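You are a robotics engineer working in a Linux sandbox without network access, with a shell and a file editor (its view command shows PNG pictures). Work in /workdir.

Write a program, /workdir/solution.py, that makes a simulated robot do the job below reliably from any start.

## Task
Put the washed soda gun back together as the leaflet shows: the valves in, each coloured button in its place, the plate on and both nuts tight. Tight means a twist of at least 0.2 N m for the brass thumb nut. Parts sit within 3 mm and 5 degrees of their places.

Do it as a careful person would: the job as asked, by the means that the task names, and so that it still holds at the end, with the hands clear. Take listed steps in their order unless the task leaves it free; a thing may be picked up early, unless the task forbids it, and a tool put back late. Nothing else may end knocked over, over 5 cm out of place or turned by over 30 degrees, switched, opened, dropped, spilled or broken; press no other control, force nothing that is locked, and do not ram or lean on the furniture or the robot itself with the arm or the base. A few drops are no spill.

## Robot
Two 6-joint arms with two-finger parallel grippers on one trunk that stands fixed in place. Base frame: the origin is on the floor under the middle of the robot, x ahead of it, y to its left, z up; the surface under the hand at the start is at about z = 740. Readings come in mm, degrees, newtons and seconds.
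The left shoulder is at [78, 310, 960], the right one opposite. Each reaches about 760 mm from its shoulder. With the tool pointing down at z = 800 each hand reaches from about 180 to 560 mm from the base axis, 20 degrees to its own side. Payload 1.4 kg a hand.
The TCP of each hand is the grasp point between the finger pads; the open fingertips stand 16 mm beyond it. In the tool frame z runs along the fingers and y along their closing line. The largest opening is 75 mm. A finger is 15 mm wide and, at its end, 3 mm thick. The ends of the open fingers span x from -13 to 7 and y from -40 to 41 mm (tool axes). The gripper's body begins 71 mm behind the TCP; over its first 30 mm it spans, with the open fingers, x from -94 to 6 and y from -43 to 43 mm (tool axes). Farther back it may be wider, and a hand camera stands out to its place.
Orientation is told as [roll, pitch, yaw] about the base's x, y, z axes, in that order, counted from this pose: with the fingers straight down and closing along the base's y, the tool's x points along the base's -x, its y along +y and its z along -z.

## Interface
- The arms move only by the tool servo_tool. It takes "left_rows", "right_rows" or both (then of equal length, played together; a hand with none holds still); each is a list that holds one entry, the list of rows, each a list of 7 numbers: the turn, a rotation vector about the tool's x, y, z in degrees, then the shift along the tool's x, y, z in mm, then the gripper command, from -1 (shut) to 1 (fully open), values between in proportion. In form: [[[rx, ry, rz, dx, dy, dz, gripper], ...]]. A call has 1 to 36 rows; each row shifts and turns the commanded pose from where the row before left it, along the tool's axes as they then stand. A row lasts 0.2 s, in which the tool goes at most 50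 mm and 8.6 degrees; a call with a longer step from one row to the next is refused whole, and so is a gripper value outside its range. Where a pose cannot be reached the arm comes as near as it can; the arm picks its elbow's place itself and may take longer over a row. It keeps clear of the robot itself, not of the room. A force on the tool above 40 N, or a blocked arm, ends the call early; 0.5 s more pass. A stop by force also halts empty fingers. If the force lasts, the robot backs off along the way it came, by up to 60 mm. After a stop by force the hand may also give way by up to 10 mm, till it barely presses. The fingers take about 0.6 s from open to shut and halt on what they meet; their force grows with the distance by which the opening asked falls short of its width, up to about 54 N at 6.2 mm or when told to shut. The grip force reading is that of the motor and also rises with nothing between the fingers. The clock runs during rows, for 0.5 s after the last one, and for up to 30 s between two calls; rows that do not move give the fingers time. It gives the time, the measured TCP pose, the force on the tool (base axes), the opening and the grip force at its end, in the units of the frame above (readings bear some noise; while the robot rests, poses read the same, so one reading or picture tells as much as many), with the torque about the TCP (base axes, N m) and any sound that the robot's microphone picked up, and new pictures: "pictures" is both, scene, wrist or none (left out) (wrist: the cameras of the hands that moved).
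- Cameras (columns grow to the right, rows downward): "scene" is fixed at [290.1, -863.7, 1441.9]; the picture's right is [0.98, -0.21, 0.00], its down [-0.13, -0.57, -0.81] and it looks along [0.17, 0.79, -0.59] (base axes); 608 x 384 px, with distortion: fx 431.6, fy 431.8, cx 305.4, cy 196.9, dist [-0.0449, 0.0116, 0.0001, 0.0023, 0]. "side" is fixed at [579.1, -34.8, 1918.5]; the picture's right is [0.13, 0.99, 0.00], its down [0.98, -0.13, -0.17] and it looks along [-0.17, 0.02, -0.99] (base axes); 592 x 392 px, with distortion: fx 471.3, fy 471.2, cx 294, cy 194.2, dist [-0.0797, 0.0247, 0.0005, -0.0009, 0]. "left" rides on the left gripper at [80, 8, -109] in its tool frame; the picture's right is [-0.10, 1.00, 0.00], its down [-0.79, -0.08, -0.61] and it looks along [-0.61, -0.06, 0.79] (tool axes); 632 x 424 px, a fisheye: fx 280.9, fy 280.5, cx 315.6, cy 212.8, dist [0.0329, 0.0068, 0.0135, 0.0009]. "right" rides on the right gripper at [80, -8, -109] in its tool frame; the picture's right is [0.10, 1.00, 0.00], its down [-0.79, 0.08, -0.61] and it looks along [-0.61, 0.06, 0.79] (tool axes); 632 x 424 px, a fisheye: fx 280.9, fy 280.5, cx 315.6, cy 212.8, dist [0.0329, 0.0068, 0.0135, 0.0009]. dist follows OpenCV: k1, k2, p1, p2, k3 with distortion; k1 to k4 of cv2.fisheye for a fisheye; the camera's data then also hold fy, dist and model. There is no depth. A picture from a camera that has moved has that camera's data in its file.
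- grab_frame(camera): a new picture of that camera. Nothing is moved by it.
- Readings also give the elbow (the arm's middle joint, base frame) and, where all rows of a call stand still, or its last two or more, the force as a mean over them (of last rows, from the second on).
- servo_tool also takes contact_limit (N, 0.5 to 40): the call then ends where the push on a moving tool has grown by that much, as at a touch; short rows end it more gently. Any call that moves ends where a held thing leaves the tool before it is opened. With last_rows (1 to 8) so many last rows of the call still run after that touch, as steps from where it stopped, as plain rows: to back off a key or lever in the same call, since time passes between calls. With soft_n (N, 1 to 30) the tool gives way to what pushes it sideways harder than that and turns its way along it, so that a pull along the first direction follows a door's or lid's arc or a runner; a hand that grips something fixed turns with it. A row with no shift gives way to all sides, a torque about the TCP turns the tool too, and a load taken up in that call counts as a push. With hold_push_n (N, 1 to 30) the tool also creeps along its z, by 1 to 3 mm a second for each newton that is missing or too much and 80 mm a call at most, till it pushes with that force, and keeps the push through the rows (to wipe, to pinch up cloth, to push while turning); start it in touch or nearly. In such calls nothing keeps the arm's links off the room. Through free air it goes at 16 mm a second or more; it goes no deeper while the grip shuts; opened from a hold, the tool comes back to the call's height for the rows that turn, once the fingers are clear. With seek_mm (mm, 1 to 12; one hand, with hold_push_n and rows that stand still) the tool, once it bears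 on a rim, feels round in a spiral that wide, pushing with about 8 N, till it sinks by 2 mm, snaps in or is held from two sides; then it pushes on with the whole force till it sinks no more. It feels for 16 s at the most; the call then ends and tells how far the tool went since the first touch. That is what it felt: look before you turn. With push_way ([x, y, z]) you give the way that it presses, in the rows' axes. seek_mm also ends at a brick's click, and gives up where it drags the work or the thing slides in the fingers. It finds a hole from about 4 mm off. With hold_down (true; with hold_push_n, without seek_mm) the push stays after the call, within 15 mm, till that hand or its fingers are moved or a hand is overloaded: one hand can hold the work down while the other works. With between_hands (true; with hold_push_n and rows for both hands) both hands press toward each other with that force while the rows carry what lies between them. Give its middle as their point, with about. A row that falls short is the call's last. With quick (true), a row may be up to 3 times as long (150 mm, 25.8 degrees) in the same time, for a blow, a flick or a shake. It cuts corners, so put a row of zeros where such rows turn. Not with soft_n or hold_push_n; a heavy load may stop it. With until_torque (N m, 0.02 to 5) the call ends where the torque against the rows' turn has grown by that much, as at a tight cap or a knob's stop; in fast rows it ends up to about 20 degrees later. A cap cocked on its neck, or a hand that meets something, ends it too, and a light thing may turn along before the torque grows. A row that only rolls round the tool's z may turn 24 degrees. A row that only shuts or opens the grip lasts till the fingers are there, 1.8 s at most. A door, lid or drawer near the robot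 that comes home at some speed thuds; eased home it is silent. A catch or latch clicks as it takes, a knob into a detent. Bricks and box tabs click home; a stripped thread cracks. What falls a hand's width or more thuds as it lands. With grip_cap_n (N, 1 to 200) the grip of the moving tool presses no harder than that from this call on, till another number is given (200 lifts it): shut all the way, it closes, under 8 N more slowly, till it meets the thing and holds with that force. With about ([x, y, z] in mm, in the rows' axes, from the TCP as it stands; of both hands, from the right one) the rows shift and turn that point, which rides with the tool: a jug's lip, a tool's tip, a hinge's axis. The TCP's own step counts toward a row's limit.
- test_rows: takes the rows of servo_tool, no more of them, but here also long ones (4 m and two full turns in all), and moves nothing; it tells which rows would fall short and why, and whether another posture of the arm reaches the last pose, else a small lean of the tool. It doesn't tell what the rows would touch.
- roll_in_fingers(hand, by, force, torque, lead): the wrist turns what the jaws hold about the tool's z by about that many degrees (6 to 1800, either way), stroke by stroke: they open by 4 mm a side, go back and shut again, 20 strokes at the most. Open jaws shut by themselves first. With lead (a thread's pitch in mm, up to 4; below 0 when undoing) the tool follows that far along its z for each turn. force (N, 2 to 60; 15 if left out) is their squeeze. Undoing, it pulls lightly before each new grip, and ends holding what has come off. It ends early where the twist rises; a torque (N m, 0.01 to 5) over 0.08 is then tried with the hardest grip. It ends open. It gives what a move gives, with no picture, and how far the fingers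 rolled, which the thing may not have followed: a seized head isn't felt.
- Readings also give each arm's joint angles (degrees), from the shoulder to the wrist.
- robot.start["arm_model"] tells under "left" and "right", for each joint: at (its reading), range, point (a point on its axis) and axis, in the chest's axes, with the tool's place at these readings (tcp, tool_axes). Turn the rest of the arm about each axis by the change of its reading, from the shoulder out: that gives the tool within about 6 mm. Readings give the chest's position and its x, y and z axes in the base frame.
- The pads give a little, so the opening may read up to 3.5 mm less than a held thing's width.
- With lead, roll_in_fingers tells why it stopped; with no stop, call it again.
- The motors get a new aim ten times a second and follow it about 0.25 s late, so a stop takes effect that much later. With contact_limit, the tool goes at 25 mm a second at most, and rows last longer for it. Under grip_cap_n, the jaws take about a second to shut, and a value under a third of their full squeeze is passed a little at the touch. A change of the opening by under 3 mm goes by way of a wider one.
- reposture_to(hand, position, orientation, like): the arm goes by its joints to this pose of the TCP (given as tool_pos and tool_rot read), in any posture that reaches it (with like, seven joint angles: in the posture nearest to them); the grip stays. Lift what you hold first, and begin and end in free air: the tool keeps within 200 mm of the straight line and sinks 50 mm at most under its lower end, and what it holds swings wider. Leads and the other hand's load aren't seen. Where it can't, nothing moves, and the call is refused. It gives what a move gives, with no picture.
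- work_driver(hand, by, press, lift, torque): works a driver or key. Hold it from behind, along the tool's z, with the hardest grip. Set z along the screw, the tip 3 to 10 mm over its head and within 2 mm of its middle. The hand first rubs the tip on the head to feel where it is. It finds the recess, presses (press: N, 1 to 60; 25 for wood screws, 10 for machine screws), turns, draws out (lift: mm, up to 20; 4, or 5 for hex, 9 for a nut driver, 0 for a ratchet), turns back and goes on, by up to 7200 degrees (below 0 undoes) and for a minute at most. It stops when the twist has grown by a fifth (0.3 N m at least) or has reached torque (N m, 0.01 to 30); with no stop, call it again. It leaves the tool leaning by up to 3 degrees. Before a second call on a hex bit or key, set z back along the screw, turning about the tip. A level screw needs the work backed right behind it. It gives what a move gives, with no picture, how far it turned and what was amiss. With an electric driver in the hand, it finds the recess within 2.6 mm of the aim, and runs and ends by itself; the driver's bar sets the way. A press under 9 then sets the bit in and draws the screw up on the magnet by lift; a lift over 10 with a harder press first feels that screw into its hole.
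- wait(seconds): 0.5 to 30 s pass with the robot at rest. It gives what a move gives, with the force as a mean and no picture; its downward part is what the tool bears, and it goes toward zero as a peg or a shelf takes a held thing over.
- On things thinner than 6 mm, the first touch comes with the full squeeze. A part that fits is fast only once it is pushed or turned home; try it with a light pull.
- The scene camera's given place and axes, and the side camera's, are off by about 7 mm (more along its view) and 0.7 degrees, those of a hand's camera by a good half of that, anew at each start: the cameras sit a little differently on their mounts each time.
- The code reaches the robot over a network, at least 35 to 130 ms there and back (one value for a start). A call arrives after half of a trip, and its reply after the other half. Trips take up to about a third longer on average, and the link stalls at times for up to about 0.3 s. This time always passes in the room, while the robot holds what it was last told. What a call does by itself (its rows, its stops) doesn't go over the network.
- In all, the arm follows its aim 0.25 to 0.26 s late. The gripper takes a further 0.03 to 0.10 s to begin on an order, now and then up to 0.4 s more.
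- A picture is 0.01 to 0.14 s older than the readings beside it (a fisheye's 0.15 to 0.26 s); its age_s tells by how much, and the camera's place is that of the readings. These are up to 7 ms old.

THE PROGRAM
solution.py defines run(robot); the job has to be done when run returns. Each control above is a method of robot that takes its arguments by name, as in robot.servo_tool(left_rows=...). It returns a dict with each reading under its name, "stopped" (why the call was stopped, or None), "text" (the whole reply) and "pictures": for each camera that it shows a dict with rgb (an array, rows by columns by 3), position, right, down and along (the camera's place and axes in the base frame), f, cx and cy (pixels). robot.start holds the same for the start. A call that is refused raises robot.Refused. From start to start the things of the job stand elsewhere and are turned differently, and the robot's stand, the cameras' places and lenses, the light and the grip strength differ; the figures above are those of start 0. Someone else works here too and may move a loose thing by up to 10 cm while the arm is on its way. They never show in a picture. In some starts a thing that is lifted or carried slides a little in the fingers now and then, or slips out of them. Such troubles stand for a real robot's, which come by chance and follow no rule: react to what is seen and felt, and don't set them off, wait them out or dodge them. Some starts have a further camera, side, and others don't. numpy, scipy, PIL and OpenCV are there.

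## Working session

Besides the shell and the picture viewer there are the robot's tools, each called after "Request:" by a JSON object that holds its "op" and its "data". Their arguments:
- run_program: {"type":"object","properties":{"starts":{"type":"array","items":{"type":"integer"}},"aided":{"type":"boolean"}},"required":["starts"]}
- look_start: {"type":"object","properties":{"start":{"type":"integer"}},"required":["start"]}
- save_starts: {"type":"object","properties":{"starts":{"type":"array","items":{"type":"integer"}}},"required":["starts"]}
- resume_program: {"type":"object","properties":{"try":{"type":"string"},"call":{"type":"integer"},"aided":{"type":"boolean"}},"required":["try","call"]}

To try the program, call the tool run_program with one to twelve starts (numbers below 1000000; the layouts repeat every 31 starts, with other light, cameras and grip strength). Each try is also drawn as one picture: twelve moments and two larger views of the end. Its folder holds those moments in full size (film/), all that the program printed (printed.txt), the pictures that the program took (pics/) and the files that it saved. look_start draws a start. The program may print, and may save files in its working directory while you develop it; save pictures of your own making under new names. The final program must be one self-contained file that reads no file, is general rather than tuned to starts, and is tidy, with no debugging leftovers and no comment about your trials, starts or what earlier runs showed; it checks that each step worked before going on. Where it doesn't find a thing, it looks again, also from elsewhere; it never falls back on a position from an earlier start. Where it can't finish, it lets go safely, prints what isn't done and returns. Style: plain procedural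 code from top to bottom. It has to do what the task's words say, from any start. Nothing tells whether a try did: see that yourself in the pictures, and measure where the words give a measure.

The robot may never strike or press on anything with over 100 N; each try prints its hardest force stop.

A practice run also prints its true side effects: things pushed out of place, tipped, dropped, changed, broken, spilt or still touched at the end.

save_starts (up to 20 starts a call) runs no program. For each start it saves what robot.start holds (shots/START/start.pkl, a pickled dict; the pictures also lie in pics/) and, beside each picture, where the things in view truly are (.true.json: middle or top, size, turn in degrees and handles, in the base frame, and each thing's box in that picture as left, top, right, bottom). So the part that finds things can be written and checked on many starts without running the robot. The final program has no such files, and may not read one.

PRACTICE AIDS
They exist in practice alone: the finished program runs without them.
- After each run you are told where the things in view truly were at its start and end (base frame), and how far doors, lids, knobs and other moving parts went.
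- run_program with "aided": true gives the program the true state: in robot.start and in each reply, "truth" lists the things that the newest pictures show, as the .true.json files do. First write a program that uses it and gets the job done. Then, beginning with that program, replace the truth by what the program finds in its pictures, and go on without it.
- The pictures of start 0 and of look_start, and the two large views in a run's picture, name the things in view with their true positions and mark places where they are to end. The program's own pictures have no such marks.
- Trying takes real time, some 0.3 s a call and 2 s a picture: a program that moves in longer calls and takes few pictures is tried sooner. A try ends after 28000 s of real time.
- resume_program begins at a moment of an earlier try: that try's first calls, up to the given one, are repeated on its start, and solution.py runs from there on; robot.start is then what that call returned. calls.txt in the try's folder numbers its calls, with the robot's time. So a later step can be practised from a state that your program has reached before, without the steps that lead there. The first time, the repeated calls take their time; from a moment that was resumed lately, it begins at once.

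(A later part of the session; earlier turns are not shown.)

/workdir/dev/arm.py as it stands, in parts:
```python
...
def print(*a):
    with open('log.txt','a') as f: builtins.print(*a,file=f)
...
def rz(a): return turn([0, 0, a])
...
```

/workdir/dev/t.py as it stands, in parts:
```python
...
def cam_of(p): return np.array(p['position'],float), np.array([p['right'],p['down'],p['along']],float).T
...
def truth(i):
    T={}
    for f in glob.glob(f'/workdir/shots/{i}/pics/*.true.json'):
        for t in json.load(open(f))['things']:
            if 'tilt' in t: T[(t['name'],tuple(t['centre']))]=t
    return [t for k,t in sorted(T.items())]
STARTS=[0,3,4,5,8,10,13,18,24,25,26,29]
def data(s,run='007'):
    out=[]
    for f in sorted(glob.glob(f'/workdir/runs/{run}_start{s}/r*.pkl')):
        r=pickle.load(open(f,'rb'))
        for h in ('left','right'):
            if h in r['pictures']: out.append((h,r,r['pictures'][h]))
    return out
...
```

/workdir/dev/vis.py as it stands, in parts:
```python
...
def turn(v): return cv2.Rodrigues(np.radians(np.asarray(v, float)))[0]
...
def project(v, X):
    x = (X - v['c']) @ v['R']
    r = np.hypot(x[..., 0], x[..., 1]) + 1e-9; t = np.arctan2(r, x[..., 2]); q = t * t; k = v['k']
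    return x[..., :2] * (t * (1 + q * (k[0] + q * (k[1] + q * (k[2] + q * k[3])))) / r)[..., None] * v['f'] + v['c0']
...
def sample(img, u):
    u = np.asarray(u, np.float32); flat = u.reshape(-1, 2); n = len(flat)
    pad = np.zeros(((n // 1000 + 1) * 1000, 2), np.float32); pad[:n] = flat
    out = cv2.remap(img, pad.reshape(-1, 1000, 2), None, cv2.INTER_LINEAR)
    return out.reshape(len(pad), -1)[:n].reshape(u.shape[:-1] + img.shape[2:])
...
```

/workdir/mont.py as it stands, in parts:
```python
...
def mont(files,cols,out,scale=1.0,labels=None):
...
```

```bash
cd /workdir && cat dev/arm.py && cat dev/aid.py
```

```text
import numpy as np, cv2, time, pickle, builtins
from scipy.spatial.transform import Rotation as Rot
def print(*a):
    with open('log.txt','a') as f: builtins.print(*a,file=f)
np.set_printoptions(precision=1,suppress=True,linewidth=170)
UP = np.array([0.0, 0.0, 1.0])
DOWN = np.diag([-1.0, 1.0, -1.0])
BASE = {'left': np.array([60.0, 300.0, 960.0]), 'right': np.array([60.0, -300.0, 960.0])}
PLAY = np.array([0.2, 0.6, 0.45, 0.35, 0.4, 0.3])
def turn(v): return cv2.Rodrigues(np.radians(np.asarray(v, float)))[0]
def turn_of(R): return Rot.from_matrix(R).as_rotvec(degrees=True)
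def rx(a): return turn([a, 0, 0])
def ry(a): return turn([0, a, 0])
def rz(a): return turn([0, 0, a])
def attitude(yaw, lean): return rz(yaw) @ ry(-lean) @ DOWN
def from_rpy(r): return rz(r[2]) @ ry(r[1]) @ rx(r[0]) @ DOWN
def fk(hand, q):
    R = rz(q[0]) @ ry(q[1] + q[2] + q[3] - 180) @ rx(q[4]) @ DOWN @ rz(q[5])
    a = np.radians([q[1], q[1] + q[2] - 13.77, q[1] + q[2] + q[3]]); l = np.array([264, 252.3, 73.9])
    return BASE[hand] + rz(q[0]) @ [20 + l @ np.sin(a), 0, l @ np.cos(a)] + R @ [44.4, 0, 166.2], R
def ik(hand, p, R):
    w = np.asarray(p, float) - R @ [44.4, 0, 166.2] - BASE[hand]
    az = np.degrees(np.arctan2(w[1], w[0]))
    L = rz(-az) @ R
    z = L[:, 2]
    side = np.degrees(np.arcsin(np.clip(z[1], -1, 1)))
    pitch = np.arctan2(z[0], -z[2])
    M = (ry(-np.degrees(pitch)) @ rx(side) @ DOWN).T @ L
    roll = np.degrees(np.arctan2(M[1, 0], M[0, 0]))
    r = np.hypot(w[0], w[1]) - 20 - 73.9 * np.sin(pitch)
    h = w[2] + 73.9 * np.cos(pitch)
    d = np.hypot(r, h)
    e = np.arccos(np.clip((d * d - 264.0 ** 2 - 252.3 ** 2) / (2 * 264.0 * 252.3), -1, 1))
    q2 = np.degrees(np.arctan2(r, h) - np.arctan2(252.3 * np.sin(e), 264 + 252.3 * np.cos(e)))
    q4 = np.degrees(e) + 13.77
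    return np.array([az, q2, q4, 180 - np.degrees(pitch) - q2 - q4, side, roll]), 516.3 - d
def margin(hand, p, R):
    q, slack = ik(hand, p, R)
    return min(slack, 88 - abs(q[3]), 88 - abs(q[4]), 118 - abs(q[5]), 175 - q[2], 118 - q[1], q[1] + 88)
class S: pass
def read(r):
    S.last = r
    for h in BASE:
        S.q[h] = ik(h, r[h + '_tool_pos'], from_rpy(r[h + '_tool_rot']))[0]
def init(robot):
    S.robot = robot; S.q = {}; read(robot.start); S.n = 0
    S.cmd = dict(S.q); S.off = {h: np.zeros(6) for h in BASE}
    S.width = {h: robot.start[h + '_width'] for h in BASE}
def pose(h): return fk(h, S.q[h] + S.off[h])
STIFF = np.array([1.4, 1.4, 1.4, 0.175, 0.175, 0.175])
def joints_for(h, p, R, push=0.0, at=(0, 0, 0)):
    q = ik(h, p, R)[0]
    if push:
        z = [(lambda a, B: (a + B @ at)[2])(*fk(h, q + e)) for e in np.vstack([np.zeros(6), np.eye(6) * 0.1])]
        q = q - push * (np.array(z[1:]) - z[0]) / np.radians(0.1) / 1000 / STIFF
    return q - S.off[h]
def follow(h, path, width=None, pic=False, **kw):
    if width is not None: S.width[h] = width
    rows = []; q0 = S.cmd[h]; p0, R0 = fk(h, q0)
    for q in path:
        for n in range(1, 80):
            poses = [(p0, R0)] + [fk(h, q0 + (q - q0) * (k + 1) / n) for k in range(n)]
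            part = [[*turn_of(A.T @ B).tolist(), *(A.T @ (b - a)).tolist(), S.width[h] / 37.5 - 1] for (a, A), (b, B) in zip(poses, poses[1:])]
            if all(np.linalg.norm(r[:3]) < 8.4 and np.linalg.norm(r[3:6]) < 45 for r in part): break
        rows += part; q0 = q; p0, R0 = poses[-1]
    for i in range(0, len(rows), 36):
        r = S.robot.servo_tool(**{h + '_rows': [rows[i:i + 36]]}, pictures='wrist' if pic and i + 36 >= len(rows) else 'none', **kw)
        short = r['stopped'] or any('out of reach' in k for k in r)
        if short: break
    read(r); S.cmd[h] = S.q[h] if short else q0
    say(h, r, pose(h)[0], 'cmd-', fk(h, q0 + S.off[h])[0] - pose(h)[0], turn_of(fk(h, q0 + S.off[h])[1] @ pose(h)[1].T))
    if pic: keep(r)
    return r
def straight(h, a, b, R, step=10, push=0.0):
    n = int(np.linalg.norm(np.subtract(b, a)) / step) + 1
    return [joints_for(h, a + np.subtract(b, a) * (k + 1) / n, R, push) for k in range(n)]
def go(h, p, R, width=None, pic=False, still=0, **kw):
    return follow(h, [joints_for(h, p, R)] * (1 + still), width, pic, **kw)
def lowering(h, p, R, rise=28):
    top = joints_for(h, p + rise * UP, R)
    return [top + 1.5 * np.array([1, 0, 0, 0, 1, 1])] * 2 + [top] * 2 + straight(h, p + rise * UP, p, R, 7.5)
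def say(h, r, *a):
    print(h[0], 'clk', r['clock'], *a, 'F', r[h + '_contact_force'], 'M', r[h + '_moment'], 'w', r[h + '_width'], r[h + '_grasp_force'], r['stopped'] or '')
    for k in r:
        if not any(k.startswith(x) for x in ('left_','right_','chest','stopped','text','clock','truth','pictures')) and 'joints allow' not in k: print('   NOTE',k,r[k])
def keep(r):
    S.n += 1
    pickle.dump(r, open('r%03d.pkl' % S.n, 'wb'))
# aided helpers for physics tests
import sys, os; sys.path.insert(0,'/workdir/dev'); sys.path.insert(0,'/workdir')
import a1, t as tt
from scipy.optimize import least_squares
np.set_printoptions(precision=1,suppress=True,linewidth=170)
def calibrate(robot,T,hands=('left',)):
    obs=[]
    for h in hands:
        s=1 if h=='left' else -1
        for p,y,l in (([290,330,960],0,5),([440,300,950],-30,12),([430,100,950],-20,12),([300,100,950],-60,5),([330,200,900],20,25),([330,100,860],-30,0)):
            r=go(h,np.array(p)*[1,s,1],attitude(y*s,l),width=45,pic=True,still=1); pic=r['pictures'][h]
            x,C,q,v,P=a1.pose_fit(pic,T); p0,R0=fk(h,S.q[h]); c,Rc=tt.cam_of(pic)
            if q>0.35: obs.append((h,S.q[h],R0.T@(c-p0),R0.T@Rc,v['c'],v['R'],np.linalg.cholesky(np.linalg.inv(C+np.diag([.5,.5,.5,.1,.1,.1])**2)).T))
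    def res(x):
        e=[x/np.r_[[7,2,1],np.tile([.5,1,1,2,1.3,2.1,3,3,3,.35,.35,.35],2)]]
        for h,q,m,M,c,Rc,W in obs:
            y=x[3:15] if h=='left' else x[15:]; p,R=fk(h,q+y[:6])
            e.append(W@np.r_[p+R@(m+y[6:9])+x[:3]-c,turn_of(R@turn(y[9:])@M@Rc.T)])
        return np.concatenate(e)
    o=least_squares(res,np.zeros(27),loss='soft_l1'); x=o.x; print('calib',len(obs),x,o.cost)
    S.shift=x[:3]; S.off={'left':x[3:9],'right':x[15:21]}
    pickle.dump((S.shift,S.off),open('/workdir/dev/cal%d.pkl'%int(T[0]['centre'][0]),'wb'))
def recal(T): S.shift,S.off=pickle.load(open('/workdir/dev/cal%d.pkl'%int(T[0]['centre'][0]),'rb'))
def near(name,p,r=None):
    T=[t for t in (r or S.last)['truth'] if name in t['name']]
    t=min(T,key=lambda t:np.linalg.norm(np.array(t['centre'])-S.shift-p))
    return np.array(t['centre'])-S.shift,t
def call(h,rows,pic=True,**kw):
    r=S.robot.servo_tool(**{h+'_rows':[rows]},pictures='wrist' if pic else 'none',**kw); read(r); say(h,r,'call',kw.keys(),pose(h)[0])
    if pic: keep(r)
    return r
def port(T,x,y):
    g=[t for t in T if 'body' in t['name']][0]
    return np.r_[g['centre'][:2],837]+rz(g['yaw'])@[x-26,y,0]-S.shift
def settle(h,p,R,width=None,n=2,pic=True):
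    trim=np.array([0,0,-3.])
    for k in range(n):
        follow(h,lowering(h,p+trim+UP*(8 if k<n-1 else 0),R),width,pic=pic and k==n-1)
        if k<n-1: trim+=p+8*UP-pose(h)[0]
    return p+trim
def grip(h,w,n=1,pic=True,**kw): return follow(h,[S.cmd[h]]*n,w,pic,**kw)
def tr(name,p):
    m,t=near(name,p); print('   true',name,m-p,'yaw',t['yaw'],'tilt',t['tilt'],t['foot_top_z']); return m,t
def hover(h,name,goal,R,n=3,yaw=None):
    p,Q=pose(h); m,t=near(name,p); c=goal-R@Q.T@(m-p)+[0,0,2]
    for k in range(n):
        follow(h,lowering(h,c,R),pic=True); m,t=tr(name,goal)
        e=goal-m; e[2]=0
        if yaw is not None:
            a=(yaw-t['yaw']+90)%180-90; R=rz(a)@R
        else: a=0
        if np.abs(e).max()<0.7 and abs(a)<.6: break
        c=c+e
    return c+UP*(goal-m)[2],R
def press(h,c,R,depth,F,at=(0,0,0),rise=True):
    e=c-UP*depth
    return follow(h,(lowering(h,c,R) if rise else [])+straight(h,c,e,R,4)+[joints_for(h,e,R,f,at) for f in np.linspace(0,F,4)[1:]]*1+[joints_for(h,e,R,F,at)],pic=True)
def let_go(h,w):
    p,R=pose(h); follow(h,[joints_for(h,p,R)]*2); grip(h,w,pic=False); follow(h,straight(h,p,p+UP*60,R,15),pic=True)
```

```bash
cd /workdir && cat dev/vis.py dev/t.py mont.py
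```

```text
import numpy as np, cv2
from scipy.spatial.transform import Rotation as Rot
UP = np.array([0.0, 0.0, 1.0])
SHAPES = {
    'valve': dict(profile=[(2.9, 0), (4.0, 2.0), (4.0, 17), (5.9, 17.01), (5.9, 26.3), (5.4, 26.8)],
                  circles=[(3.0, 0.2, .5), (4.2, 4.3, .7), (4.2, 5.3, .7), (4.2, 11.3, .7), (4.2, 12.3, .7), (5.9, 17.1, .7), (5.7, 26.5, 1)]),
    'button': dict(profile=[(10.4, 0), (10.4, 2), (8.5, 2.01), (8.5, 15.3), (7.3, 16.8)],
                   circles=[(10.4, 0, 1), (10.4, 2, .6), (8.1, 16.0, 1), (6.4, 0, 1)]),
    'nut': dict(profile=[(6, 0), (6, 10), (12.5, 10.01), (12.5, 21.3), (11.8, 22)],
                circles=[(6, 0, 1), (12.3, 10.3, 1), (12.3, 21.7, 1), (3, 22, 1.5), (3, 0, 1.5)]),
}
def unit(v): return v / (np.linalg.norm(v, axis=-1, keepdims=True) + 1e-12)
def turn(v): return cv2.Rodrigues(np.radians(np.asarray(v, float)))[0]
def make_view(p):
    img = np.sqrt(p['rgb'].astype(np.float32) + 10) * 16
    img = cv2.GaussianBlur(img, (0, 0), 0.6)
    gx = cv2.Scharr(img, -1, 1, 0) / 32; gy = cv2.Scharr(img, -1, 0, 1) / 32
    J = np.dstack([(gx * gx).sum(2), (gx * gy).sum(2), (gy * gy).sum(2)])
    tr = J[..., 0] + J[..., 2] + 30
    return dict(rgb=p['rgb'], J=J, AB=np.dstack([(J[..., 0] - J[..., 2]) / tr, 2 * J[..., 1] / tr]),
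                f=np.array([p['f'], p['fy']]), c0=np.array([p['cx'], p['cy']]), k=np.array(p['dist']),
                c=np.array(p['position'], float), R=Rot.from_matrix(np.array([p['right'], p['down'], p['along']], float).T).as_matrix())
def project(v, X):
    x = (X - v['c']) @ v['R']
    r = np.hypot(x[..., 0], x[..., 1]) + 1e-9; t = np.arctan2(r, x[..., 2]); q = t * t; k = v['k']
    return x[..., :2] * (t * (1 + q * (k[0] + q * (k[1] + q * (k[2] + q * k[3])))) / r)[..., None] * v['f'] + v['c0']
def rays(v, u):
    x = (np.asarray(u, float) - v['c0']) / v['f']; d = np.linalg.norm(x, axis=-1) + 1e-9; t = d; k = v['k']
    for _ in range(12):
        q = t * t; t = d / (1 + q * (k[0] + q * (k[1] + q * (k[2] + q * k[3]))))
    return np.concatenate([x * (np.sin(t) / d)[..., None], np.cos(t)[..., None]], -1) @ v['R'].T
def sample(img, u):
    u = np.asarray(u, np.float32); flat = u.reshape(-1, 2); n = len(flat)
    pad = np.zeros(((n // 1000 + 1) * 1000, 2), np.float32); pad[:n] = flat
    out = cv2.remap(img, pad.reshape(-1, 1000, 2), None, cv2.INTER_LINEAR)
    return out.reshape(len(pad), -1)[:n].reshape(u.shape[:-1] + img.shape[2:])
def across(axis):
    a = unit(np.cross(axis, [1.0, 0, 0] if abs(axis[0]) < 0.8 else [0, 1.0, 0]))
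    return a, np.cross(axis, a)
def circle(centre, axis, r, step=1.5):
    a, b = across(axis); t = np.linspace(0, 2 * np.pi, max(8, int(2 * np.pi * r / step)), endpoint=False)[:, None]
    return centre + r * (np.cos(t) * a + np.sin(t) * b), np.cos(t) * b - np.sin(t) * a
def outline(kind, mid, axis, eye, step=1.2):
    sh = SHAPES[kind]; pr = np.array(sh['profile'], float); base = mid - axis * pr[-1, 1] / 2
    P, T, W = [], [], []
    for r, z, w in sh['circles']:
        p, t = circle(base + axis * z, axis, r, step); P.append(p); T.append(t); W.append(np.full(len(p), w))
    e = eye - mid; side = unit(np.cross(axis, e)); steep = np.linalg.norm(np.cross(axis, unit(e)))
    for (r0, z0), (r1, z1) in zip(pr, pr[1:]):
        if z1 - z0 > 3:
            z = np.linspace(z0 + .5, z1 - .5, max(2, int((z1 - z0) * steep / step)))
            for s in (-1, 1):
                P.append(base + z[:, None] * axis + s * r0 * side); T.append(np.tile(axis, (len(z), 1))); W.append(np.full(len(z), 1.3))
    P, T, W = np.vstack(P), np.vstack(T), np.concatenate(W)
    Q = P[:, None] - base + unit(eye - P)[:, None] * np.array([.6, 1.2, 2, 3, 4.5, 6.5, 9, 12, 16, 21])[:, None]
    z = Q @ axis; r = np.linalg.norm(Q - z[..., None] * axis, axis=2)
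    seen = ~(r < np.interp(z, pr[:, 1], pr[:, 0], 0, 0) - 0.25).any(1)
    return P[seen], T[seen], W[seen]
def normals(v, P, T):
    u = project(v, P); t = unit(project(v, P + 0.05 * T) - u)
    return u, np.stack([-t[..., 1], t[..., 0]], -1)
def agreement(v, u, n):
    ab = sample(v['AB'], u)
    return ab[..., 0] * (n[..., 0] ** 2 - n[..., 1] ** 2) + ab[..., 1] * 2 * n[..., 0] * n[..., 1]
def find_edges(v, u, n, reach):
    d = np.arange(-np.ceil(reach * 2) - 1, np.ceil(reach * 2) + 2) / 2
    J = sample(v['J'], u[:, None] + d[:, None] * n[:, None]); nx, ny = n[:, :1], n[:, 1:]
    e = J[..., 0] * nx * nx + 2 * J[..., 1] * nx * ny + J[..., 2] * ny * ny
    good = e / (J[..., 0] + J[..., 2] + 30)
    d = np.arange(-np.ceil(reach) - 1, np.ceil(reach) + 2)
    J = sample(v['J'], u[:, None] + d[:, None] * n[:, None])
    e = J[..., 0] * nx * nx + 2 * J[..., 1] * nx * ny + J[..., 2] * ny * ny
    good = (e / (J[..., 0] + J[..., 2] + 30))[:, 1:-1] ** 2
    e = np.log(np.maximum(e, 0) + 3); a, b, c = e[:, :-2], e[:, 1:-1], e[:, 2:]
    at = d[1:-1] + np.clip(0.5 * (a - c) / np.minimum(a - 2 * b + c, -1e-6), -.6, .6)
    merit = (b >= a) * (b >= c) * good * np.sqrt(b) * np.exp(-0.7 * (at / reach) ** 2)
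    k = merit.argmax(1); i = np.arange(len(u))
    return at[i, k], good[i, k] * (merit[i, k] > 0)
def fit_edges(views, model, x0, prior, reaches=(3, 2.5, 2, 1.5, 1.5)):
    """model(x, view) -> view, points, tangents, weights; also model(x, view, ref) moves the same points"""
    x = np.array(x0, float); prior = np.array(prior, float)
    for reach in reaches:
        H = np.diag(prior ** -2); g = (np.array(x0) - x) * prior ** -2
        for v in views:
            place, T, W = model(x, v)
            u = place(x); n = T
            d, q = find_edges(v, u, n, reach)
            Jm = np.stack([((place(x + 0.02 * e) - u) * n).sum(1) / 0.02 for e in np.eye(len(x))], 1)
            w = W * q / (1 + (d / (0.4 * reach)) ** 2) / 1.5 ** 2
            H += Jm.T @ (Jm * w[:, None]); g += Jm.T @ (w * d)
        x += np.linalg.solve(H, g)
    return x, H
import sys; sys.path.insert(0,'/workdir/dev'); sys.path.insert(0,'/workdir')
from kin import *
from mont import mont
import pickle, glob, json
from scipy.optimize import least_squares
np.set_printoptions(precision=2,suppress=True,linewidth=170)
def cam_of(p): return np.array(p['position'],float), np.array([p['right'],p['down'],p['along']],float).T
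def proj(p,X,C=None):
    c,R=C or cam_of(p)
    x=(np.atleast_2d(X)-c)@R
    r=np.hypot(x[:,0],x[:,1])+1e-9; th=np.arctan2(r,x[:,2]); k=p['dist']
    d=th*(1+k[0]*th**2+k[1]*th**4+k[2]*th**6+k[3]*th**8)/r
    return np.c_[p['f']*x[:,0]*d+p['cx'],p['fy']*x[:,1]*d+p['cy']]
def ray(p,uv):
    uv=np.atleast_2d(uv).astype(float)
    x=(uv[:,0]-p['cx'])/p['f']; y=(uv[:,1]-p['cy'])/p['fy']; d=np.hypot(x,y)+1e-9; th=d.copy(); k=p['dist']
    for i in range(20): th=d/(1+k[0]*th**2+k[1]*th**4+k[2]*th**6+k[3]*th**8)
    return np.c_[x/d*np.sin(th),y/d*np.sin(th),np.cos(th)]
def truth(i):
    T={}
    for f in glob.glob(f'/workdir/shots/{i}/pics/*.true.json'):
        for t in json.load(open(f))['things']:
            if 'tilt' in t: T[(t['name'],tuple(t['centre']))]=t
    return [t for k,t in sorted(T.items())]
STARTS=[0,3,4,5,8,10,13,18,24,25,26,29]
def data(s,run='007'):
    out=[]
    for f in sorted(glob.glob(f'/workdir/runs/{run}_start{s}/r*.pkl')):
        r=pickle.load(open(f,'rb'))
        for h in ('left','right'):
            if h in r['pictures']: out.append((h,r,r['pictures'][h]))
    return out
def crop(im,u,n,s=3):
    x,y=int(u[0]),int(u[1]); P=cv2.copyMakeBorder(im,n,n,n,n,0); x=np.clip(x,0,im.shape[1]);y=np.clip(y,0,im.shape[0])
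    return cv2.resize(P[y:y+2*n,x:x+2*n],None,fx=s,fy=s,interpolation=cv2.INTER_CUBIC)
import sys, cv2, numpy as np
def mont(files,cols,out,scale=1.0,labels=None):
    ims=[cv2.imread(f) if isinstance(f,str) else f for f in files]
    h=max(i.shape[0] for i in ims); w=max(i.shape[1] for i in ims)
    rows=(len(ims)+cols-1)//cols
    M=np.zeros((rows*h,cols*w,3),np.uint8)
    for k,i in enumerate(ims):
        r,c=divmod(k,cols); M[r*h:r*h+i.shape[0],c*w:c*w+i.shape[1]]=i
        if labels: cv2.putText(M,str(labels[k]),(c*w+3,r*h+14),0,0.5,(0,255,0),1)
    if scale!=1: M=cv2.resize(M,None,fx=scale,fy=scale,interpolation=cv2.INTER_AREA if scale<1 else cv2.INTER_CUBIC)
    cv2.imwrite(out,M)
```

```bash
cd /workdir && cat dev/a1.py dev/a9.py dev/e3.py && python - <<'E'
import sys; sys.path.insert(0,'dev')
from t import *
for t in truth(0): print(t)
import pickle
s=pickle.load(open('shots/0/start.pkl','rb')); print(s.keys()); print(s['text'][:1500])
E
```

```text
from t import *
from vis import *
def kind(t): return 'valve' if 'valve' in t['name'] else 'nut' if 'nut' in t['name'] else 'button' if 'gun button' in t['name'] else 'plate' if 'plate' in t['name'] else 'gun'
GRID=np.array([(x,y,0) for y in (14,-14) for x in (-28,0,28)],float)
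def scene_edges(T,eye,step=1.5):
    P=[];Tn=[];W=[]
    for t in T:
        k=kind(t); c=np.array(t['centre'])
        if k in SHAPES:
            if t['tilt']>10: continue
            c[2]=round(t['foot_top_z'][0],-1)+SHAPES[k]['profile'][-1][1]/2
            a=outline(k,c,UP,eye,step); P.append(a[0]);Tn.append(a[1]);W.append(a[2])
        elif k=='plate':
            R=rz(t['yaw']); c[2]=764
            for g,r in [(g,9.2) for g in GRID]+[(np.array([s*58,0,0]),3.5) for s in(-1,1)]:
                a=circle(c+R@g,UP,r,step*2); P.append(a[0]);Tn.append(a[1]);W.append(np.ones(len(a[0])))
    return np.vstack(P),np.vstack(Tn),np.concatenate(W)
def pose_fit(p,T,init=None):
    v=make_view(p); P,Tn,W=scene_edges(T,v['c'])
    u,n=normals(v,P,Tn); ok=(u[:,0]>0)&(u[:,0]<632)&(u[:,1]>0)&(u[:,1]<330)
    if ok.sum()<20: return np.zeros(6),np.eye(6)*1e4,0,v,P
    P,Tn,W=P[ok],Tn[ok],W[ok]; W=W*np.minimum(1,(200/np.linalg.norm(P-v['c'],axis=1)))
    def mv(x): return dict(v,c=v['c']+x[:3],R=turn(x[3:])@v['R'])
    vb=dict(v,AB=cv2.GaussianBlur(v['AB'],(0,0),1.5)); rng=np.random.default_rng(0)
    sub=rng.permutation(len(P))[:350]; u,n=normals(v,P[sub],Tn[sub])
    def sc(X,vv):
        Rs=Rot.from_rotvec(X[:,3:],degrees=True).as_matrix()
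        Q=np.einsum('knj,kji->kni',P[sub][None]-v['c']-X[:,None,:3],Rs)+v['c']
        return agreement(vv,project(v,Q),n)@W[sub]/W[sub].sum()
    x0=np.zeros(6) if init is None else init
    X=x0+rng.normal(size=(2500,6))*np.array([8,8,8,2.5,2.5,2.5])*(1 if init is None else .3)
    for it in range(7):
        s=sc(X,vb); b=np.argsort(-s)[:25]; X=X[b]
        X=np.vstack([X,np.repeat(X,20,0)+rng.normal(size=(500,6))*np.array([3,3,3,.7,.7,.7])*.75**it])
    def model(x,_):
        return (lambda y:project(mv(y),P)),normals(mv(x),P,Tn)[1],W
    x,H=fit_edges([v],model,X[0],[30,30,30,10,10,10],(3,3,2,2,1.5,1.5))
    return x,np.linalg.inv(H),sc(x[None],v)[0],mv(x),P
if __name__=='__main__':
    out={}
    for s in STARTS:
        T=truth(s); res=[]
        for h,r,p in data(s):
            x,C,q,v,P=pose_fit(p,T); res.append((x,C,q))
        out[s]=res
        if s in (0,8):
            for (h,r,p),(x,C,q) in zip(data(s),res): print(s,h[0],np.round(r[h+'_tool_pos']),x,np.sqrt(np.diag(C))[[0,4]],round(q,2))
    pickle.dump(out,open('/workdir/dev/poses.pkl','wb'))
from t import *
from vis import *
s=8; Z,Y=np.meshgrid(np.arange(30,-45,-1/s),np.arange(-20,25,1/s),indexing='ij')
MOUNT={'left':(np.array([80,8,-109.2]),turn([-28.44,-31.39,91.77])),'right':(np.array([80,-8,-109.2]),turn([-30.57,-27.74,81.1]))}
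out=[]
for h in BASE:
  for sg in (1,-1):
    P=[]
    for i in range(34):
        r=pickle.load(open(f'../shots/{i}/start.pkl','rb')); v=make_view(r['pictures'][h]); v['c'],v['R']=MOUNT[h]
        g=sample(v['rgb'].astype(np.float32).max(2),project(v,np.stack([0*Z+6.5,sg*(37.5+Y),Z],-1)))
        P.append(np.clip((np.log(g+5)-np.log(np.percentile(g,10)+5))/1.3,0,1).astype(np.float32))
    ref=np.mean(P,0); sh=np.zeros((34,2))
    for it in range(3):
        A=[]
        for k,g in enumerate(P):
            m=cv2.matchTemplate(cv2.copyMakeBorder(g,70,70,70,70,cv2.BORDER_REPLICATE),ref[60:400,60:300],cv2.TM_CCOEFF_NORMED)[60:201,60:201]
            y,x=np.unravel_index(m.argmax(),m.shape); sh[k]=x-70,y-70
        c=sh-np.median(sh,0)*0-sh.mean(0)
        ref=np.median([cv2.warpAffine(g,np.float32([[1,0,-a],[0,1,-b]]),g.shape[::-1],borderMode=cv2.BORDER_REPLICATE) for g,(a,b) in zip(P,c)],0).astype(np.float32)
    print(h,sg,sh.std(0)/s)
    im=cv2.cvtColor((ref**.6*255).astype(np.uint8),cv2.COLOR_GRAY2BGR)
    for y in range(-15,25,5): cv2.putText(im,str(y),((y+20)*s-8,12),0,.4,(0,0,255)); cv2.line(im,((y+20)*s,14),((y+20)*s,24),(0,0,255))
    for z in range(-40,30,5): cv2.putText(im,str(z),(14,(30-z)*s+4),0,.4,(0,0,255)); cv2.line(im,(0,(30-z)*s),(12,(30-z)*s),(0,0,255))
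    out.append(im)
    for z in (17,16,15,14,12,8,4,0,-5,-10,-15,-20,-30):
        row=ref[int((30-z)*s)]; k=np.where(row<.7)[0]
        if len(k): print('  ',z,round(k[0]/s-20,1),round(k[-1]/s-20,1),end=';')
    print()
mont(out,4,'../v/a.png')
def hand_points(w):
    P=[]
    for z,xb in ((16,-4),(5,-16),(-7,-30),(-20,-45),(-32,-60),(-50,-94),(-85,-94)):
        t=3+0.26*(16-max(z,-50))
        for x in np.linspace(7,xb,2+int((7-xb)/15)):
            for s in (-1,1): P+= [(x,s*w/2,z),(x,s*(w/2+t),z)]
    P+=[(88+a,b,-119+c) for a in(-18,18) for b in (-22,22) for c in (-18,18)]
    return np.array(P,float)
def gun_clear(p,R,w):
    g=true('body')[0]; X=(hand_points(w)@R.T+p-g['centre'])@rz(g['yaw'])
    d=np.abs(X)-[127,45,55]
    return (np.linalg.norm(np.maximum(d,0),axis=1)+np.minimum(d.max(1),0)).min()
def both(l,r,w):
    rows={}
    for h,(p,R) in (('left',l),('right',r)):
        S.grip[h]=w/37.5-1
        rows[h]=rows_to(h,*S.cmd[h],np.array(p,float),R,S.grip[h]); S.cmd[h]=(np.array(p,float),R)
    n=max(map(len,rows.values()))+2
    for h in rows: rows[h]+=[[0,0,0,0,0,0,S.grip[h]]]*(n-len(rows[h]))
    S.last=S.robot.servo_tool(left_rows=[rows['left']],right_rows=[rows['right']],pictures='wrist'); S.last['tag']='survey'; keep(S.last)
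def run(robot):
    init(robot); rng=np.random.default_rng(int(robot.start['left_tool_pos'][0]*10))
    keep(robot.start)
    A=attitude
    both(([290,330,980],A(0,5)),([300,-100,980],A(20,5)),0)
    both(([440,330,970],A(0,12)),([450,-100,970],A(20,12)),0)
    both(([450,100,970],A(-20,12)),([440,-330,970],A(0,12)),0)
    both(([300,100,980],A(-20,5)),([290,-330,980],A(0,5)),0)
    home={'left':[280,340,980],'right':[280,-340,980]}
    go('left',home['left'],A(0,0))
    T=[t for t in truth_all(robot) if t['size'][0]<100]
    odd=[t for t in T if t['tilt']>10]; rest=[t for t in T if t['tilt']<=10]; rng.shuffle(rest)
    T=odd+odd+rest[:10-len(odd)]+true('plate')+true('body')*4
    for h in ('left','right'):
        for k,t in enumerate(T):
            c=np.array(t['centre']); d={a:np.linalg.norm((c-BASE[a])[:2]) for a in BASE}
            if (min(d,key=d.get)!=h if 'body' not in t['name'] else (k%2==0)!=(h=='left')): continue
            az=np.degrees(np.arctan2(*(c-BASE[h])[1::-1]))
            for n in range(300):
                R=A(az+rng.uniform(-50,50),rng.uniform(5,25+n/10)); up=rng.uniform(35,70)+n/6+(45 if 'body' in t['name'] else 0)
                p=c+[0,0,up]-(n/8)*np.array([np.cos(np.radians(az)),np.sin(np.radians(az)),0])
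                top=np.r_[p[:2],930]-np.r_[(p-BASE[h])[:2]*0.04,0]
                if margin(h,p,R)>4 and margin(h,top,R)>4 and gun_clear(p,R,45)>18 and gun_clear(top,R,45)>18: break
            else: continue
            go(h,top,R,width=45,still=0)
            r=go(h,p,R,still=0); S.last=r=robot.servo_tool(**{h+'_rows':[[[0,0,0,0,0,0,S.grip[h]]]]},pictures='wrist'); r['tag']=t; keep(r)
            go(h,top,R,still=0)
        go(h,home[h],A(0,0))
def truth_all(robot): return [t for t in robot.start['truth'] if 'tilt' in t]
{'name': 'blue gun button', 'centre': [401.0, 66.0, 758.0], 'size': [21.0, 21.0, 17.0], 'yaw': 94.0, 'tilt': 0, 'foot_top_z': [750.0, 767.0], 'box': [103, 186, 116, 200]}
{'name': 'brass thumb nut', 'centre': [373.0, -156.0, 761.0], 'size': [26.0, 25.0, 22.0], 'yaw': -133.0, 'tilt': 0, 'foot_top_z': [750.0, 772.0], 'box': [24, 190, 37, 203]}
{'name': 'brass thumb nut', 'centre': [444.0, 219.0, 761.0], 'size': [26.0, 25.0, 22.0], 'yaw': -23.0, 'tilt': 0, 'foot_top_z': [750.0, 772.0], 'box': [177, 200, 193, 216]}
{'name': 'brown gun button', 'centre': [314.0, -205.0, 758.0], 'size': [21.0, 21.0, 17.0], 'yaw': 45.0, 'tilt': 0, 'foot_top_z': [750.0, 767.0], 'box': [0, 168, 13, 181]}
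{'name': 'button plate', 'centre': [353.0, 216.0, 761.0], 'size': [138.0, 58.0, 5.0], 'yaw': -90.0, 'tilt': 0, 'foot_top_z': [759.0, 764.0], 'box': [123, 135, 211, 182]}
{'name': 'green gun button', 'centre': [300.0, -24.0, 758.0], 'size': [21.0, 21.0, 17.0], 'yaw': 55.0, 'tilt': 0, 'foot_top_z': [750.0, 767.0], 'box': [45, 146, 59, 162]}
{'name': 'gun valve', 'centre': [257.0, 177.0, 753.0], 'size': [12.0, 12.0, 27.0], 'yaw': 56.0, 'tilt': 0, 'foot_top_z': [740.0, 767.0], 'box': [117, 99, 133, 112]}
{'name': 'gun valve', 'centre': [363.0, 10.0, 763.0], 'size': [12.0, 12.0, 27.0], 'yaw': 171.0, 'tilt': 0, 'foot_top_z': [750.0, 777.0], 'box': [71, 177, 83, 190]}
{'name': 'gun valve', 'centre': [555.0, 91.0, 763.0], 'size': [12.0, 12.0, 27.0], 'yaw': -11.0, 'tilt': 0, 'foot_top_z': [750.0, 777.0]}
{'name': 'gun valve', 'centre': [559.0, 185.0, 763.0], 'size': [12.0, 12.0, 27.0], 'yaw': 4.0, 'tilt': 0, 'foot_top_z': [750.0, 777.0]}
{'name': 'gun valve', 'centre': [573.0, 410.0, 745.0], 'size': [12.0, 12.0, 27.0], 'yaw': -5.0, 'tilt': 83, 'foot_top_z': [736.0, 754.0], 'box': [301, 245, 314, 251]}
{'name': 'gun valve', 'centre': [578.0, 234.0, 753.0], 'size': [12.0, 12.0, 27.0], 'yaw': -150.0, 'tilt': 0, 'foot_top_z': [740.0, 767.0]}
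{'name': 'orange gun button', 'centre': [492.0, -308.0, 748.0], 'size': [21.0, 21.0, 17.0], 'yaw': 2.0, 'tilt': 0, 'foot_top_z': [740.0, 757.0], 'box': [25, 231, 35, 241]}
{'name': 'red gun button', 'centre': [284.0, -67.0, 758.0], 'size': [21.0, 21.0, 17.0], 'yaw': 156.0, 'tilt': 0, 'foot_top_z': [750.0, 767.0], 'box': [28, 142, 42, 157]}
{'name': 'soda gun body', 'centre': [488.0, 63.0, 805.0], 'size': [254.0, 90.0, 110.0], 'yaw': -90.0, 'tilt': 0, 'foot_top_z': [750.0, 860.0], 'box': [64, 205, 188, 279]}
{'name': 'yellow gun button', 'centre': [557.0, -229.0, 758.0], 'size': [21.0, 21.0, 17.0], 'yaw': 128.0, 'tilt': 0, 'foot_top_z': [750.0, 767.0], 'box': [54, 251, 64, 262]}
dict_keys(['stopped', 'text', 'clock', 'left_tool_pos', 'left_tool_rot', 'left_contact_force', 'left_moment', 'left_width', 'left_grasp_force', 'left_joint angles', 'left_elbow', 'right_tool_pos', 'right_tool_rot', 'right_contact_force', 'right_moment', 'right_width', 'right_grasp_force', 'right_joint angles', 'right_elbow', 'chest position', 'chest axes', 'pictures', 'arm_model'])
clock: 0.0
left_tool_pos: [275.7, 443.8, 1007.9]
left_tool_rot: [0.7, 0.0, 0.2]
left_contact_force: [0.2, -1.4, -0.1]
left_moment: [0.0, 0.02, 0.01]
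left_width: 75.0
left_grasp_force: 0.1
left_joint angles: [-28.6, 5.4, 0.0, 92.6, 81.7, 90.6, -28.5]
left_elbow: [100.3, 320.5, 1222.2]
right_tool_pos: [301.9, -140.1, 1010.0]
right_tool_rot: [0.1, 0.2, 0.1]
right_contact_force: [-0.2, -0.2, 0.5]
right_moment: [0.0, -0.01, 0.0]
right_width: 75.0
right_grasp_force: 0.0
right_joint angles: [29.2, 12.7, 0.0, 83.6, 83.8, 89.8, 29.0]
right_elbow: [126.0, -261.3, 1215.5]
chest position: [-0.4, -0.1, 959.9]
chest axes: [[1.0, -0.0004, 0.0], [0.0004, 1.0, 0.0], [0.0, 0.0, 1.0]]
```

View /workdir/start0/pics/000_side.png

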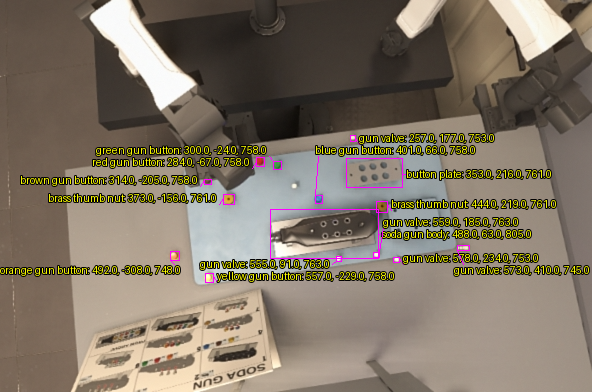

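View /workdir/start0/pics/000_scene.png

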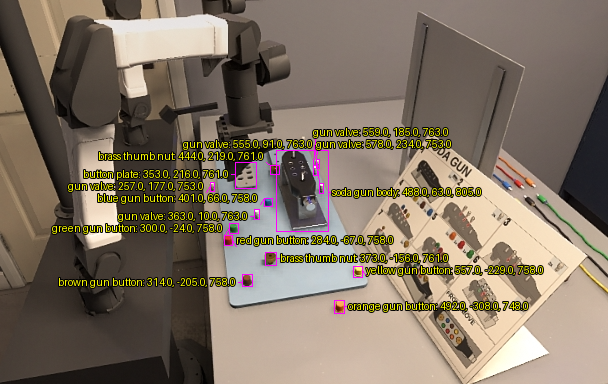

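```bash
cd /workdir/dev && python - <<'E'
from t import *
D=data(8)
mont([p['rgb'][...,::-1] for h,r,p in D[:6]],2,'../v/a.png',1.0)
mont([p['rgb'][...,::-1] for h,r,p in D[10:16]],2,'../v/b.png',1.0)
print(len(D))
E
```

```text
26
```

View /workdir/v/a.png

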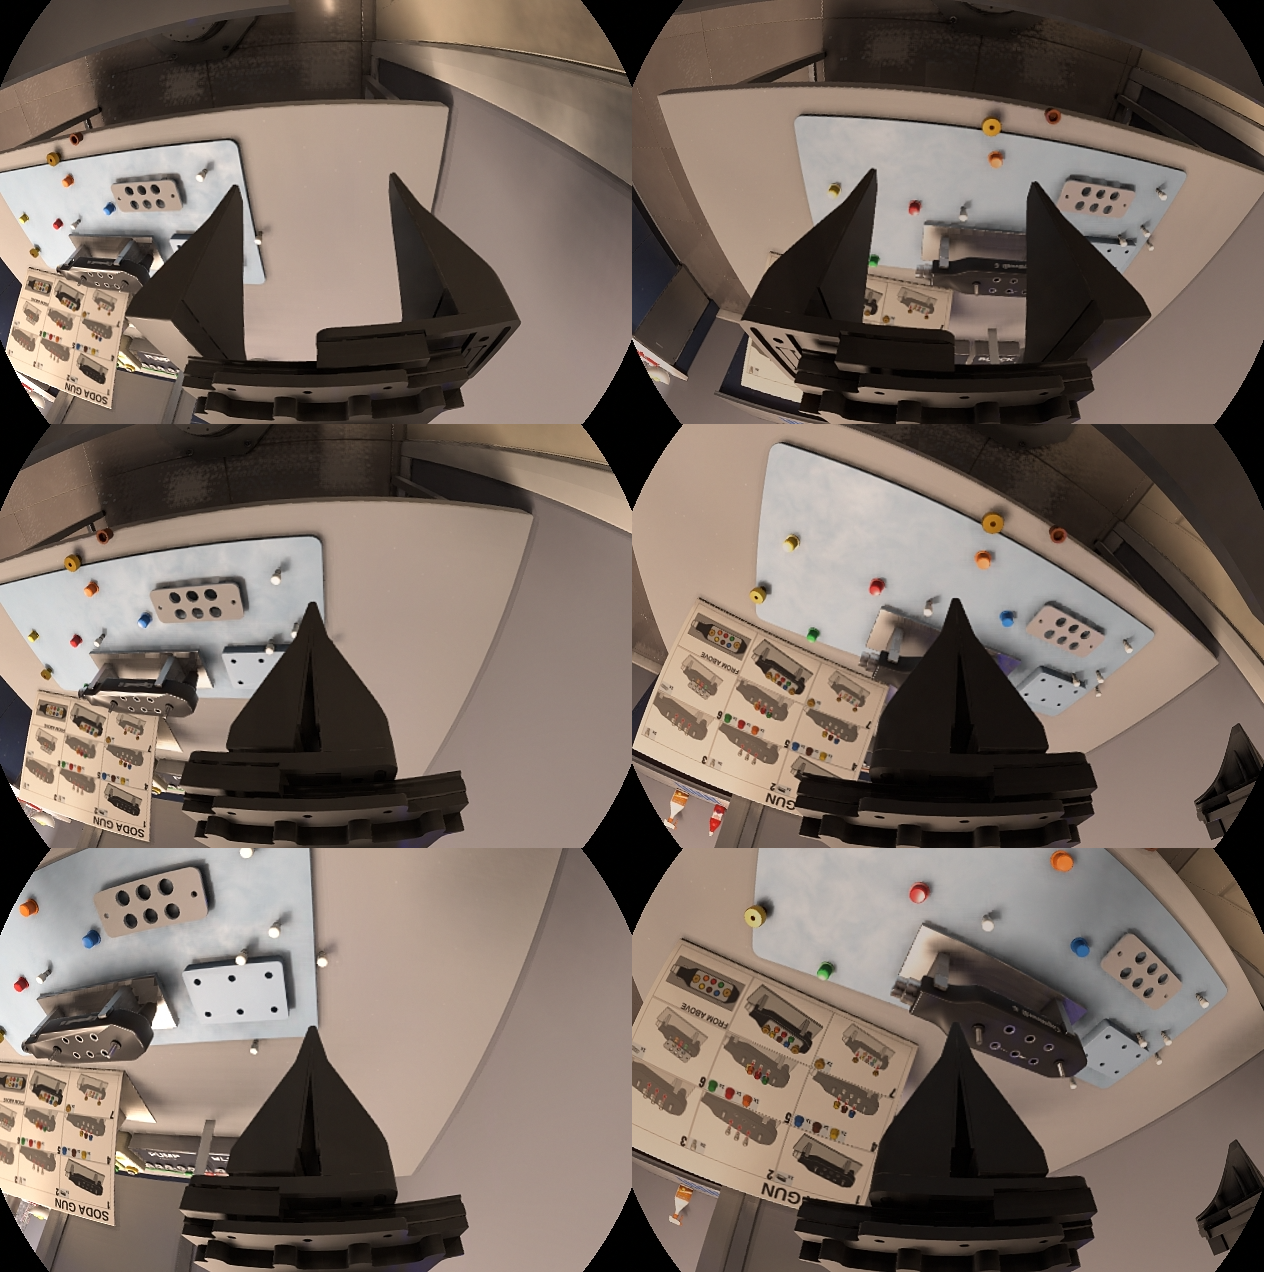

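View /workdir/v/b.png

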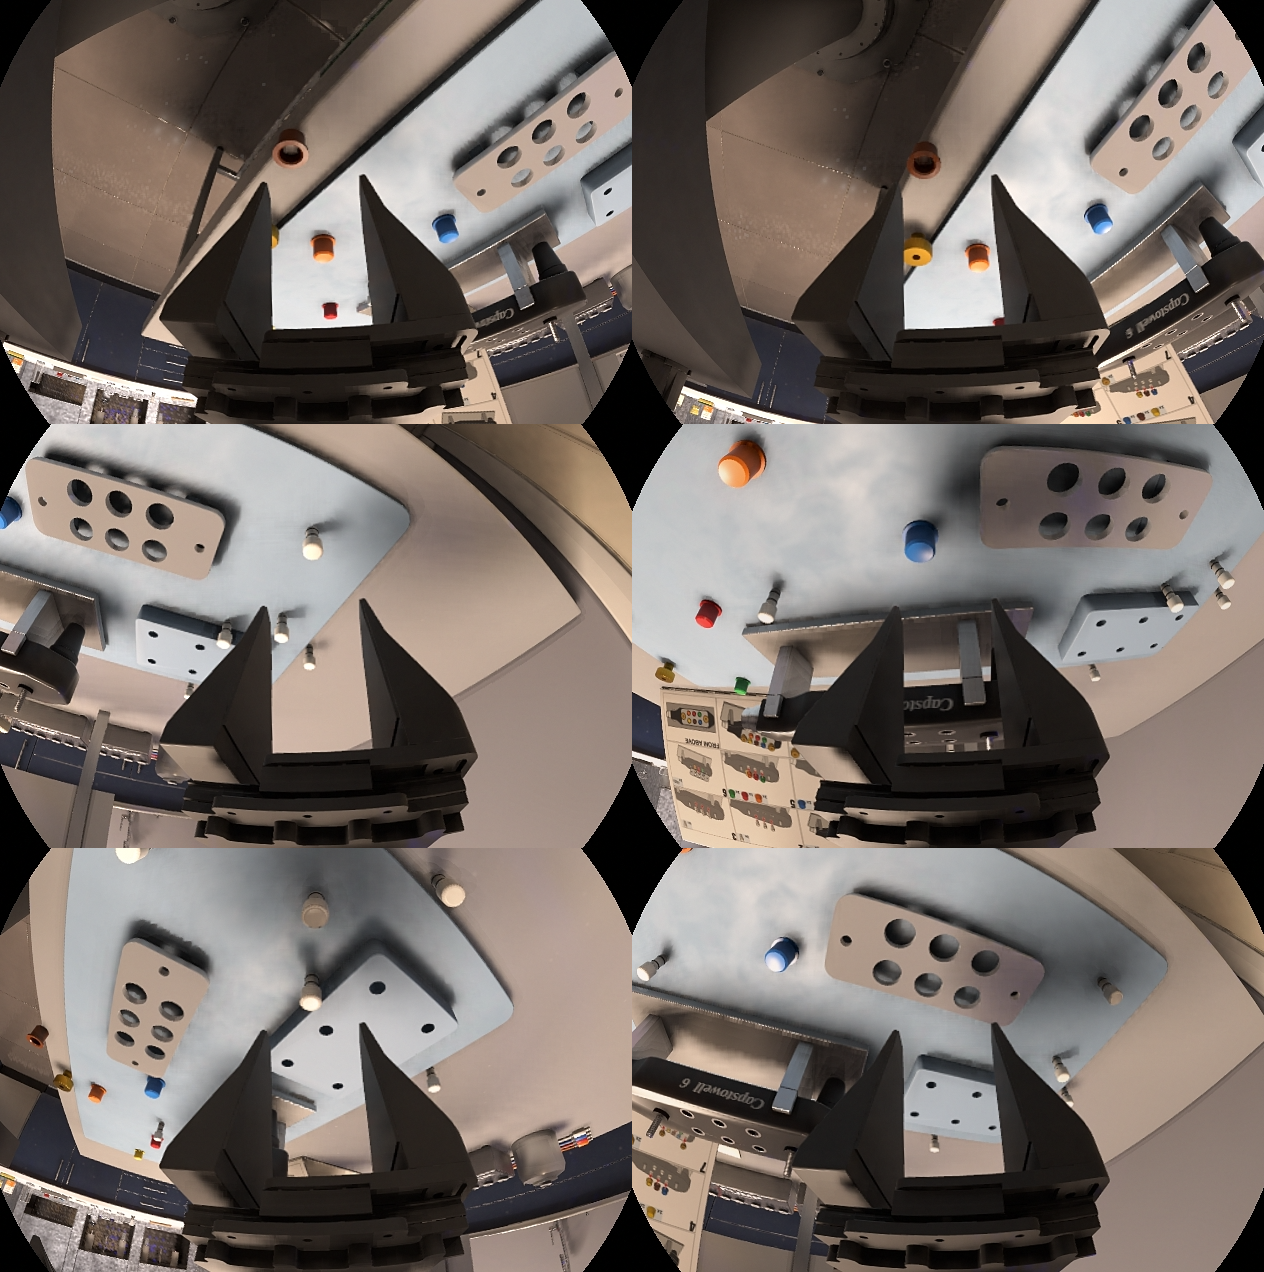

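```bash
cd /workdir/dev && cat > m1.py <<'E'
from t import *
from vis import *
import a1
PO=pickle.load(open('poses.pkl','rb'))
def views(s,qmin=.3):
    for (h,r,p),(x,C,q) in zip(data(s),PO[s]):
        if q<qmin or np.sqrt(np.trace(C[:3,:3]))>2.5: continue
        c,R=cam_of(p); R=Rot.from_matrix(R).as_matrix()
        yield dict(rgb=p['rgb'],f=np.array([p['f'],p['fy']]),c0=np.array([p['cx'],p['cy']]),k=np.array(p['dist']),c=c+x[:3],R=turn(x[3:])@R,w=r[h+'_width'],h=h)
def free(v,u):
    m=(u[...,0]>5)&(u[...,0]<627)&(u[...,1]>3)&(u[...,1]<420)&(np.linalg.norm(u-v['c0'],axis=-1)<315)
    du=np.abs(u[...,0]-315); a=v['w']*1.03
    return m&~((u[...,1]>165)&(du<a+12+(u[...,1]-165)*.8)&((du>a-22)|(u[...,1]>315)))
def grid(im,x0,y0,s,step):
    for x in range(int(np.ceil(x0/step))*step,int(x0+im.shape[1]/s),step):
        cv2.line(im,(int((x-x0)*s),0),(int((x-x0)*s),8),(0,0,255)); cv2.putText(im,str(x),(int((x-x0)*s)-10,20),0,.35,(0,0,255))
    for y in range(int(np.ceil(y0/step))*step,int(y0+im.shape[0]/s),step):
        cv2.line(im,(0,int((y-y0)*s)),(8,int((y-y0)*s)),(0,0,255)); cv2.putText(im,str(y),(10,int((y-y0)*s)+4),0,.35,(0,0,255))
    return im
def ortho(frame,pts,pick=lambda v,o,R:True,starts=STARTS):
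    acc=0;n=0
    for s in starts:
        o,R=frame(truth(s))
        for v in views(s):
            if not pick(v,o,R): continue
            X=pts@R.T+o; u=project(v,X); w=free(v,u)*(200/np.linalg.norm(X-v['c'],axis=-1))**3
            acc=acc+sample(v['rgb'],u)*w[...,None]; n=n+w
    return np.ascontiguousarray((acc/(n[...,None]+1e-6))[...,::-1].clip(0,255).astype(np.uint8))
def plate_frame(T):
    t=[t for t in T if 'plate' in t['name']][0]; return np.r_[t['centre'][:2],750],rz(t['yaw'])
def gun_frame(T):
    t=[t for t in T if 'body' in t['name']][0]; R=rz(t['yaw']); return np.r_[t['centre'][:2],837]+R@[-26,0,0],R
if __name__=='__main__':
    print([[ (t['yaw'],t['centre'][:2]) for t in truth(s) if 'plate' in t['name']] for s in STARTS])
    s=1.6; X,Y=np.meshgrid(np.arange(-220,520,1/s),np.arange(-130,420,1/s))
    a=grid(ortho(plate_frame,np.stack([X,Y,0*X],-1)),-220,-130,s,50)
    s=4; X,Y=np.meshgrid(np.arange(-190,105,1/s),np.arange(90,230,1/s))
    b=grid(ortho(plate_frame,np.stack([X,Y,0*X+18],-1)),-190,90,s,10)
    cv2.imwrite('../v/a.png',np.vstack([a[:,:1180],b[:,:1180]]))
E
time python m1.py
```

```text
[[(-90.0, [353.0, 216.0])], [(-90.0, [450.0, 205.0])], [(-90.0, [450.0, 155.0])], [(-89.0, [389.0, 119.0])], [(-90.0, [400.0, 155.0])], [(-90.0, [400.0, 205.0])], [(-90.0, [400.0, 105.0])], [(-90.0, [350.0, 105.0])], [(-90.0, [400.0, 205.0])], [(-90.0, [450.0, 155.0])], [(-90.0, [399.0, 205.0])], [(-45.0, [279.0, 145.0])]]
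real	2m37.985s
user	2m33.443s
sys	0m6.061s
```

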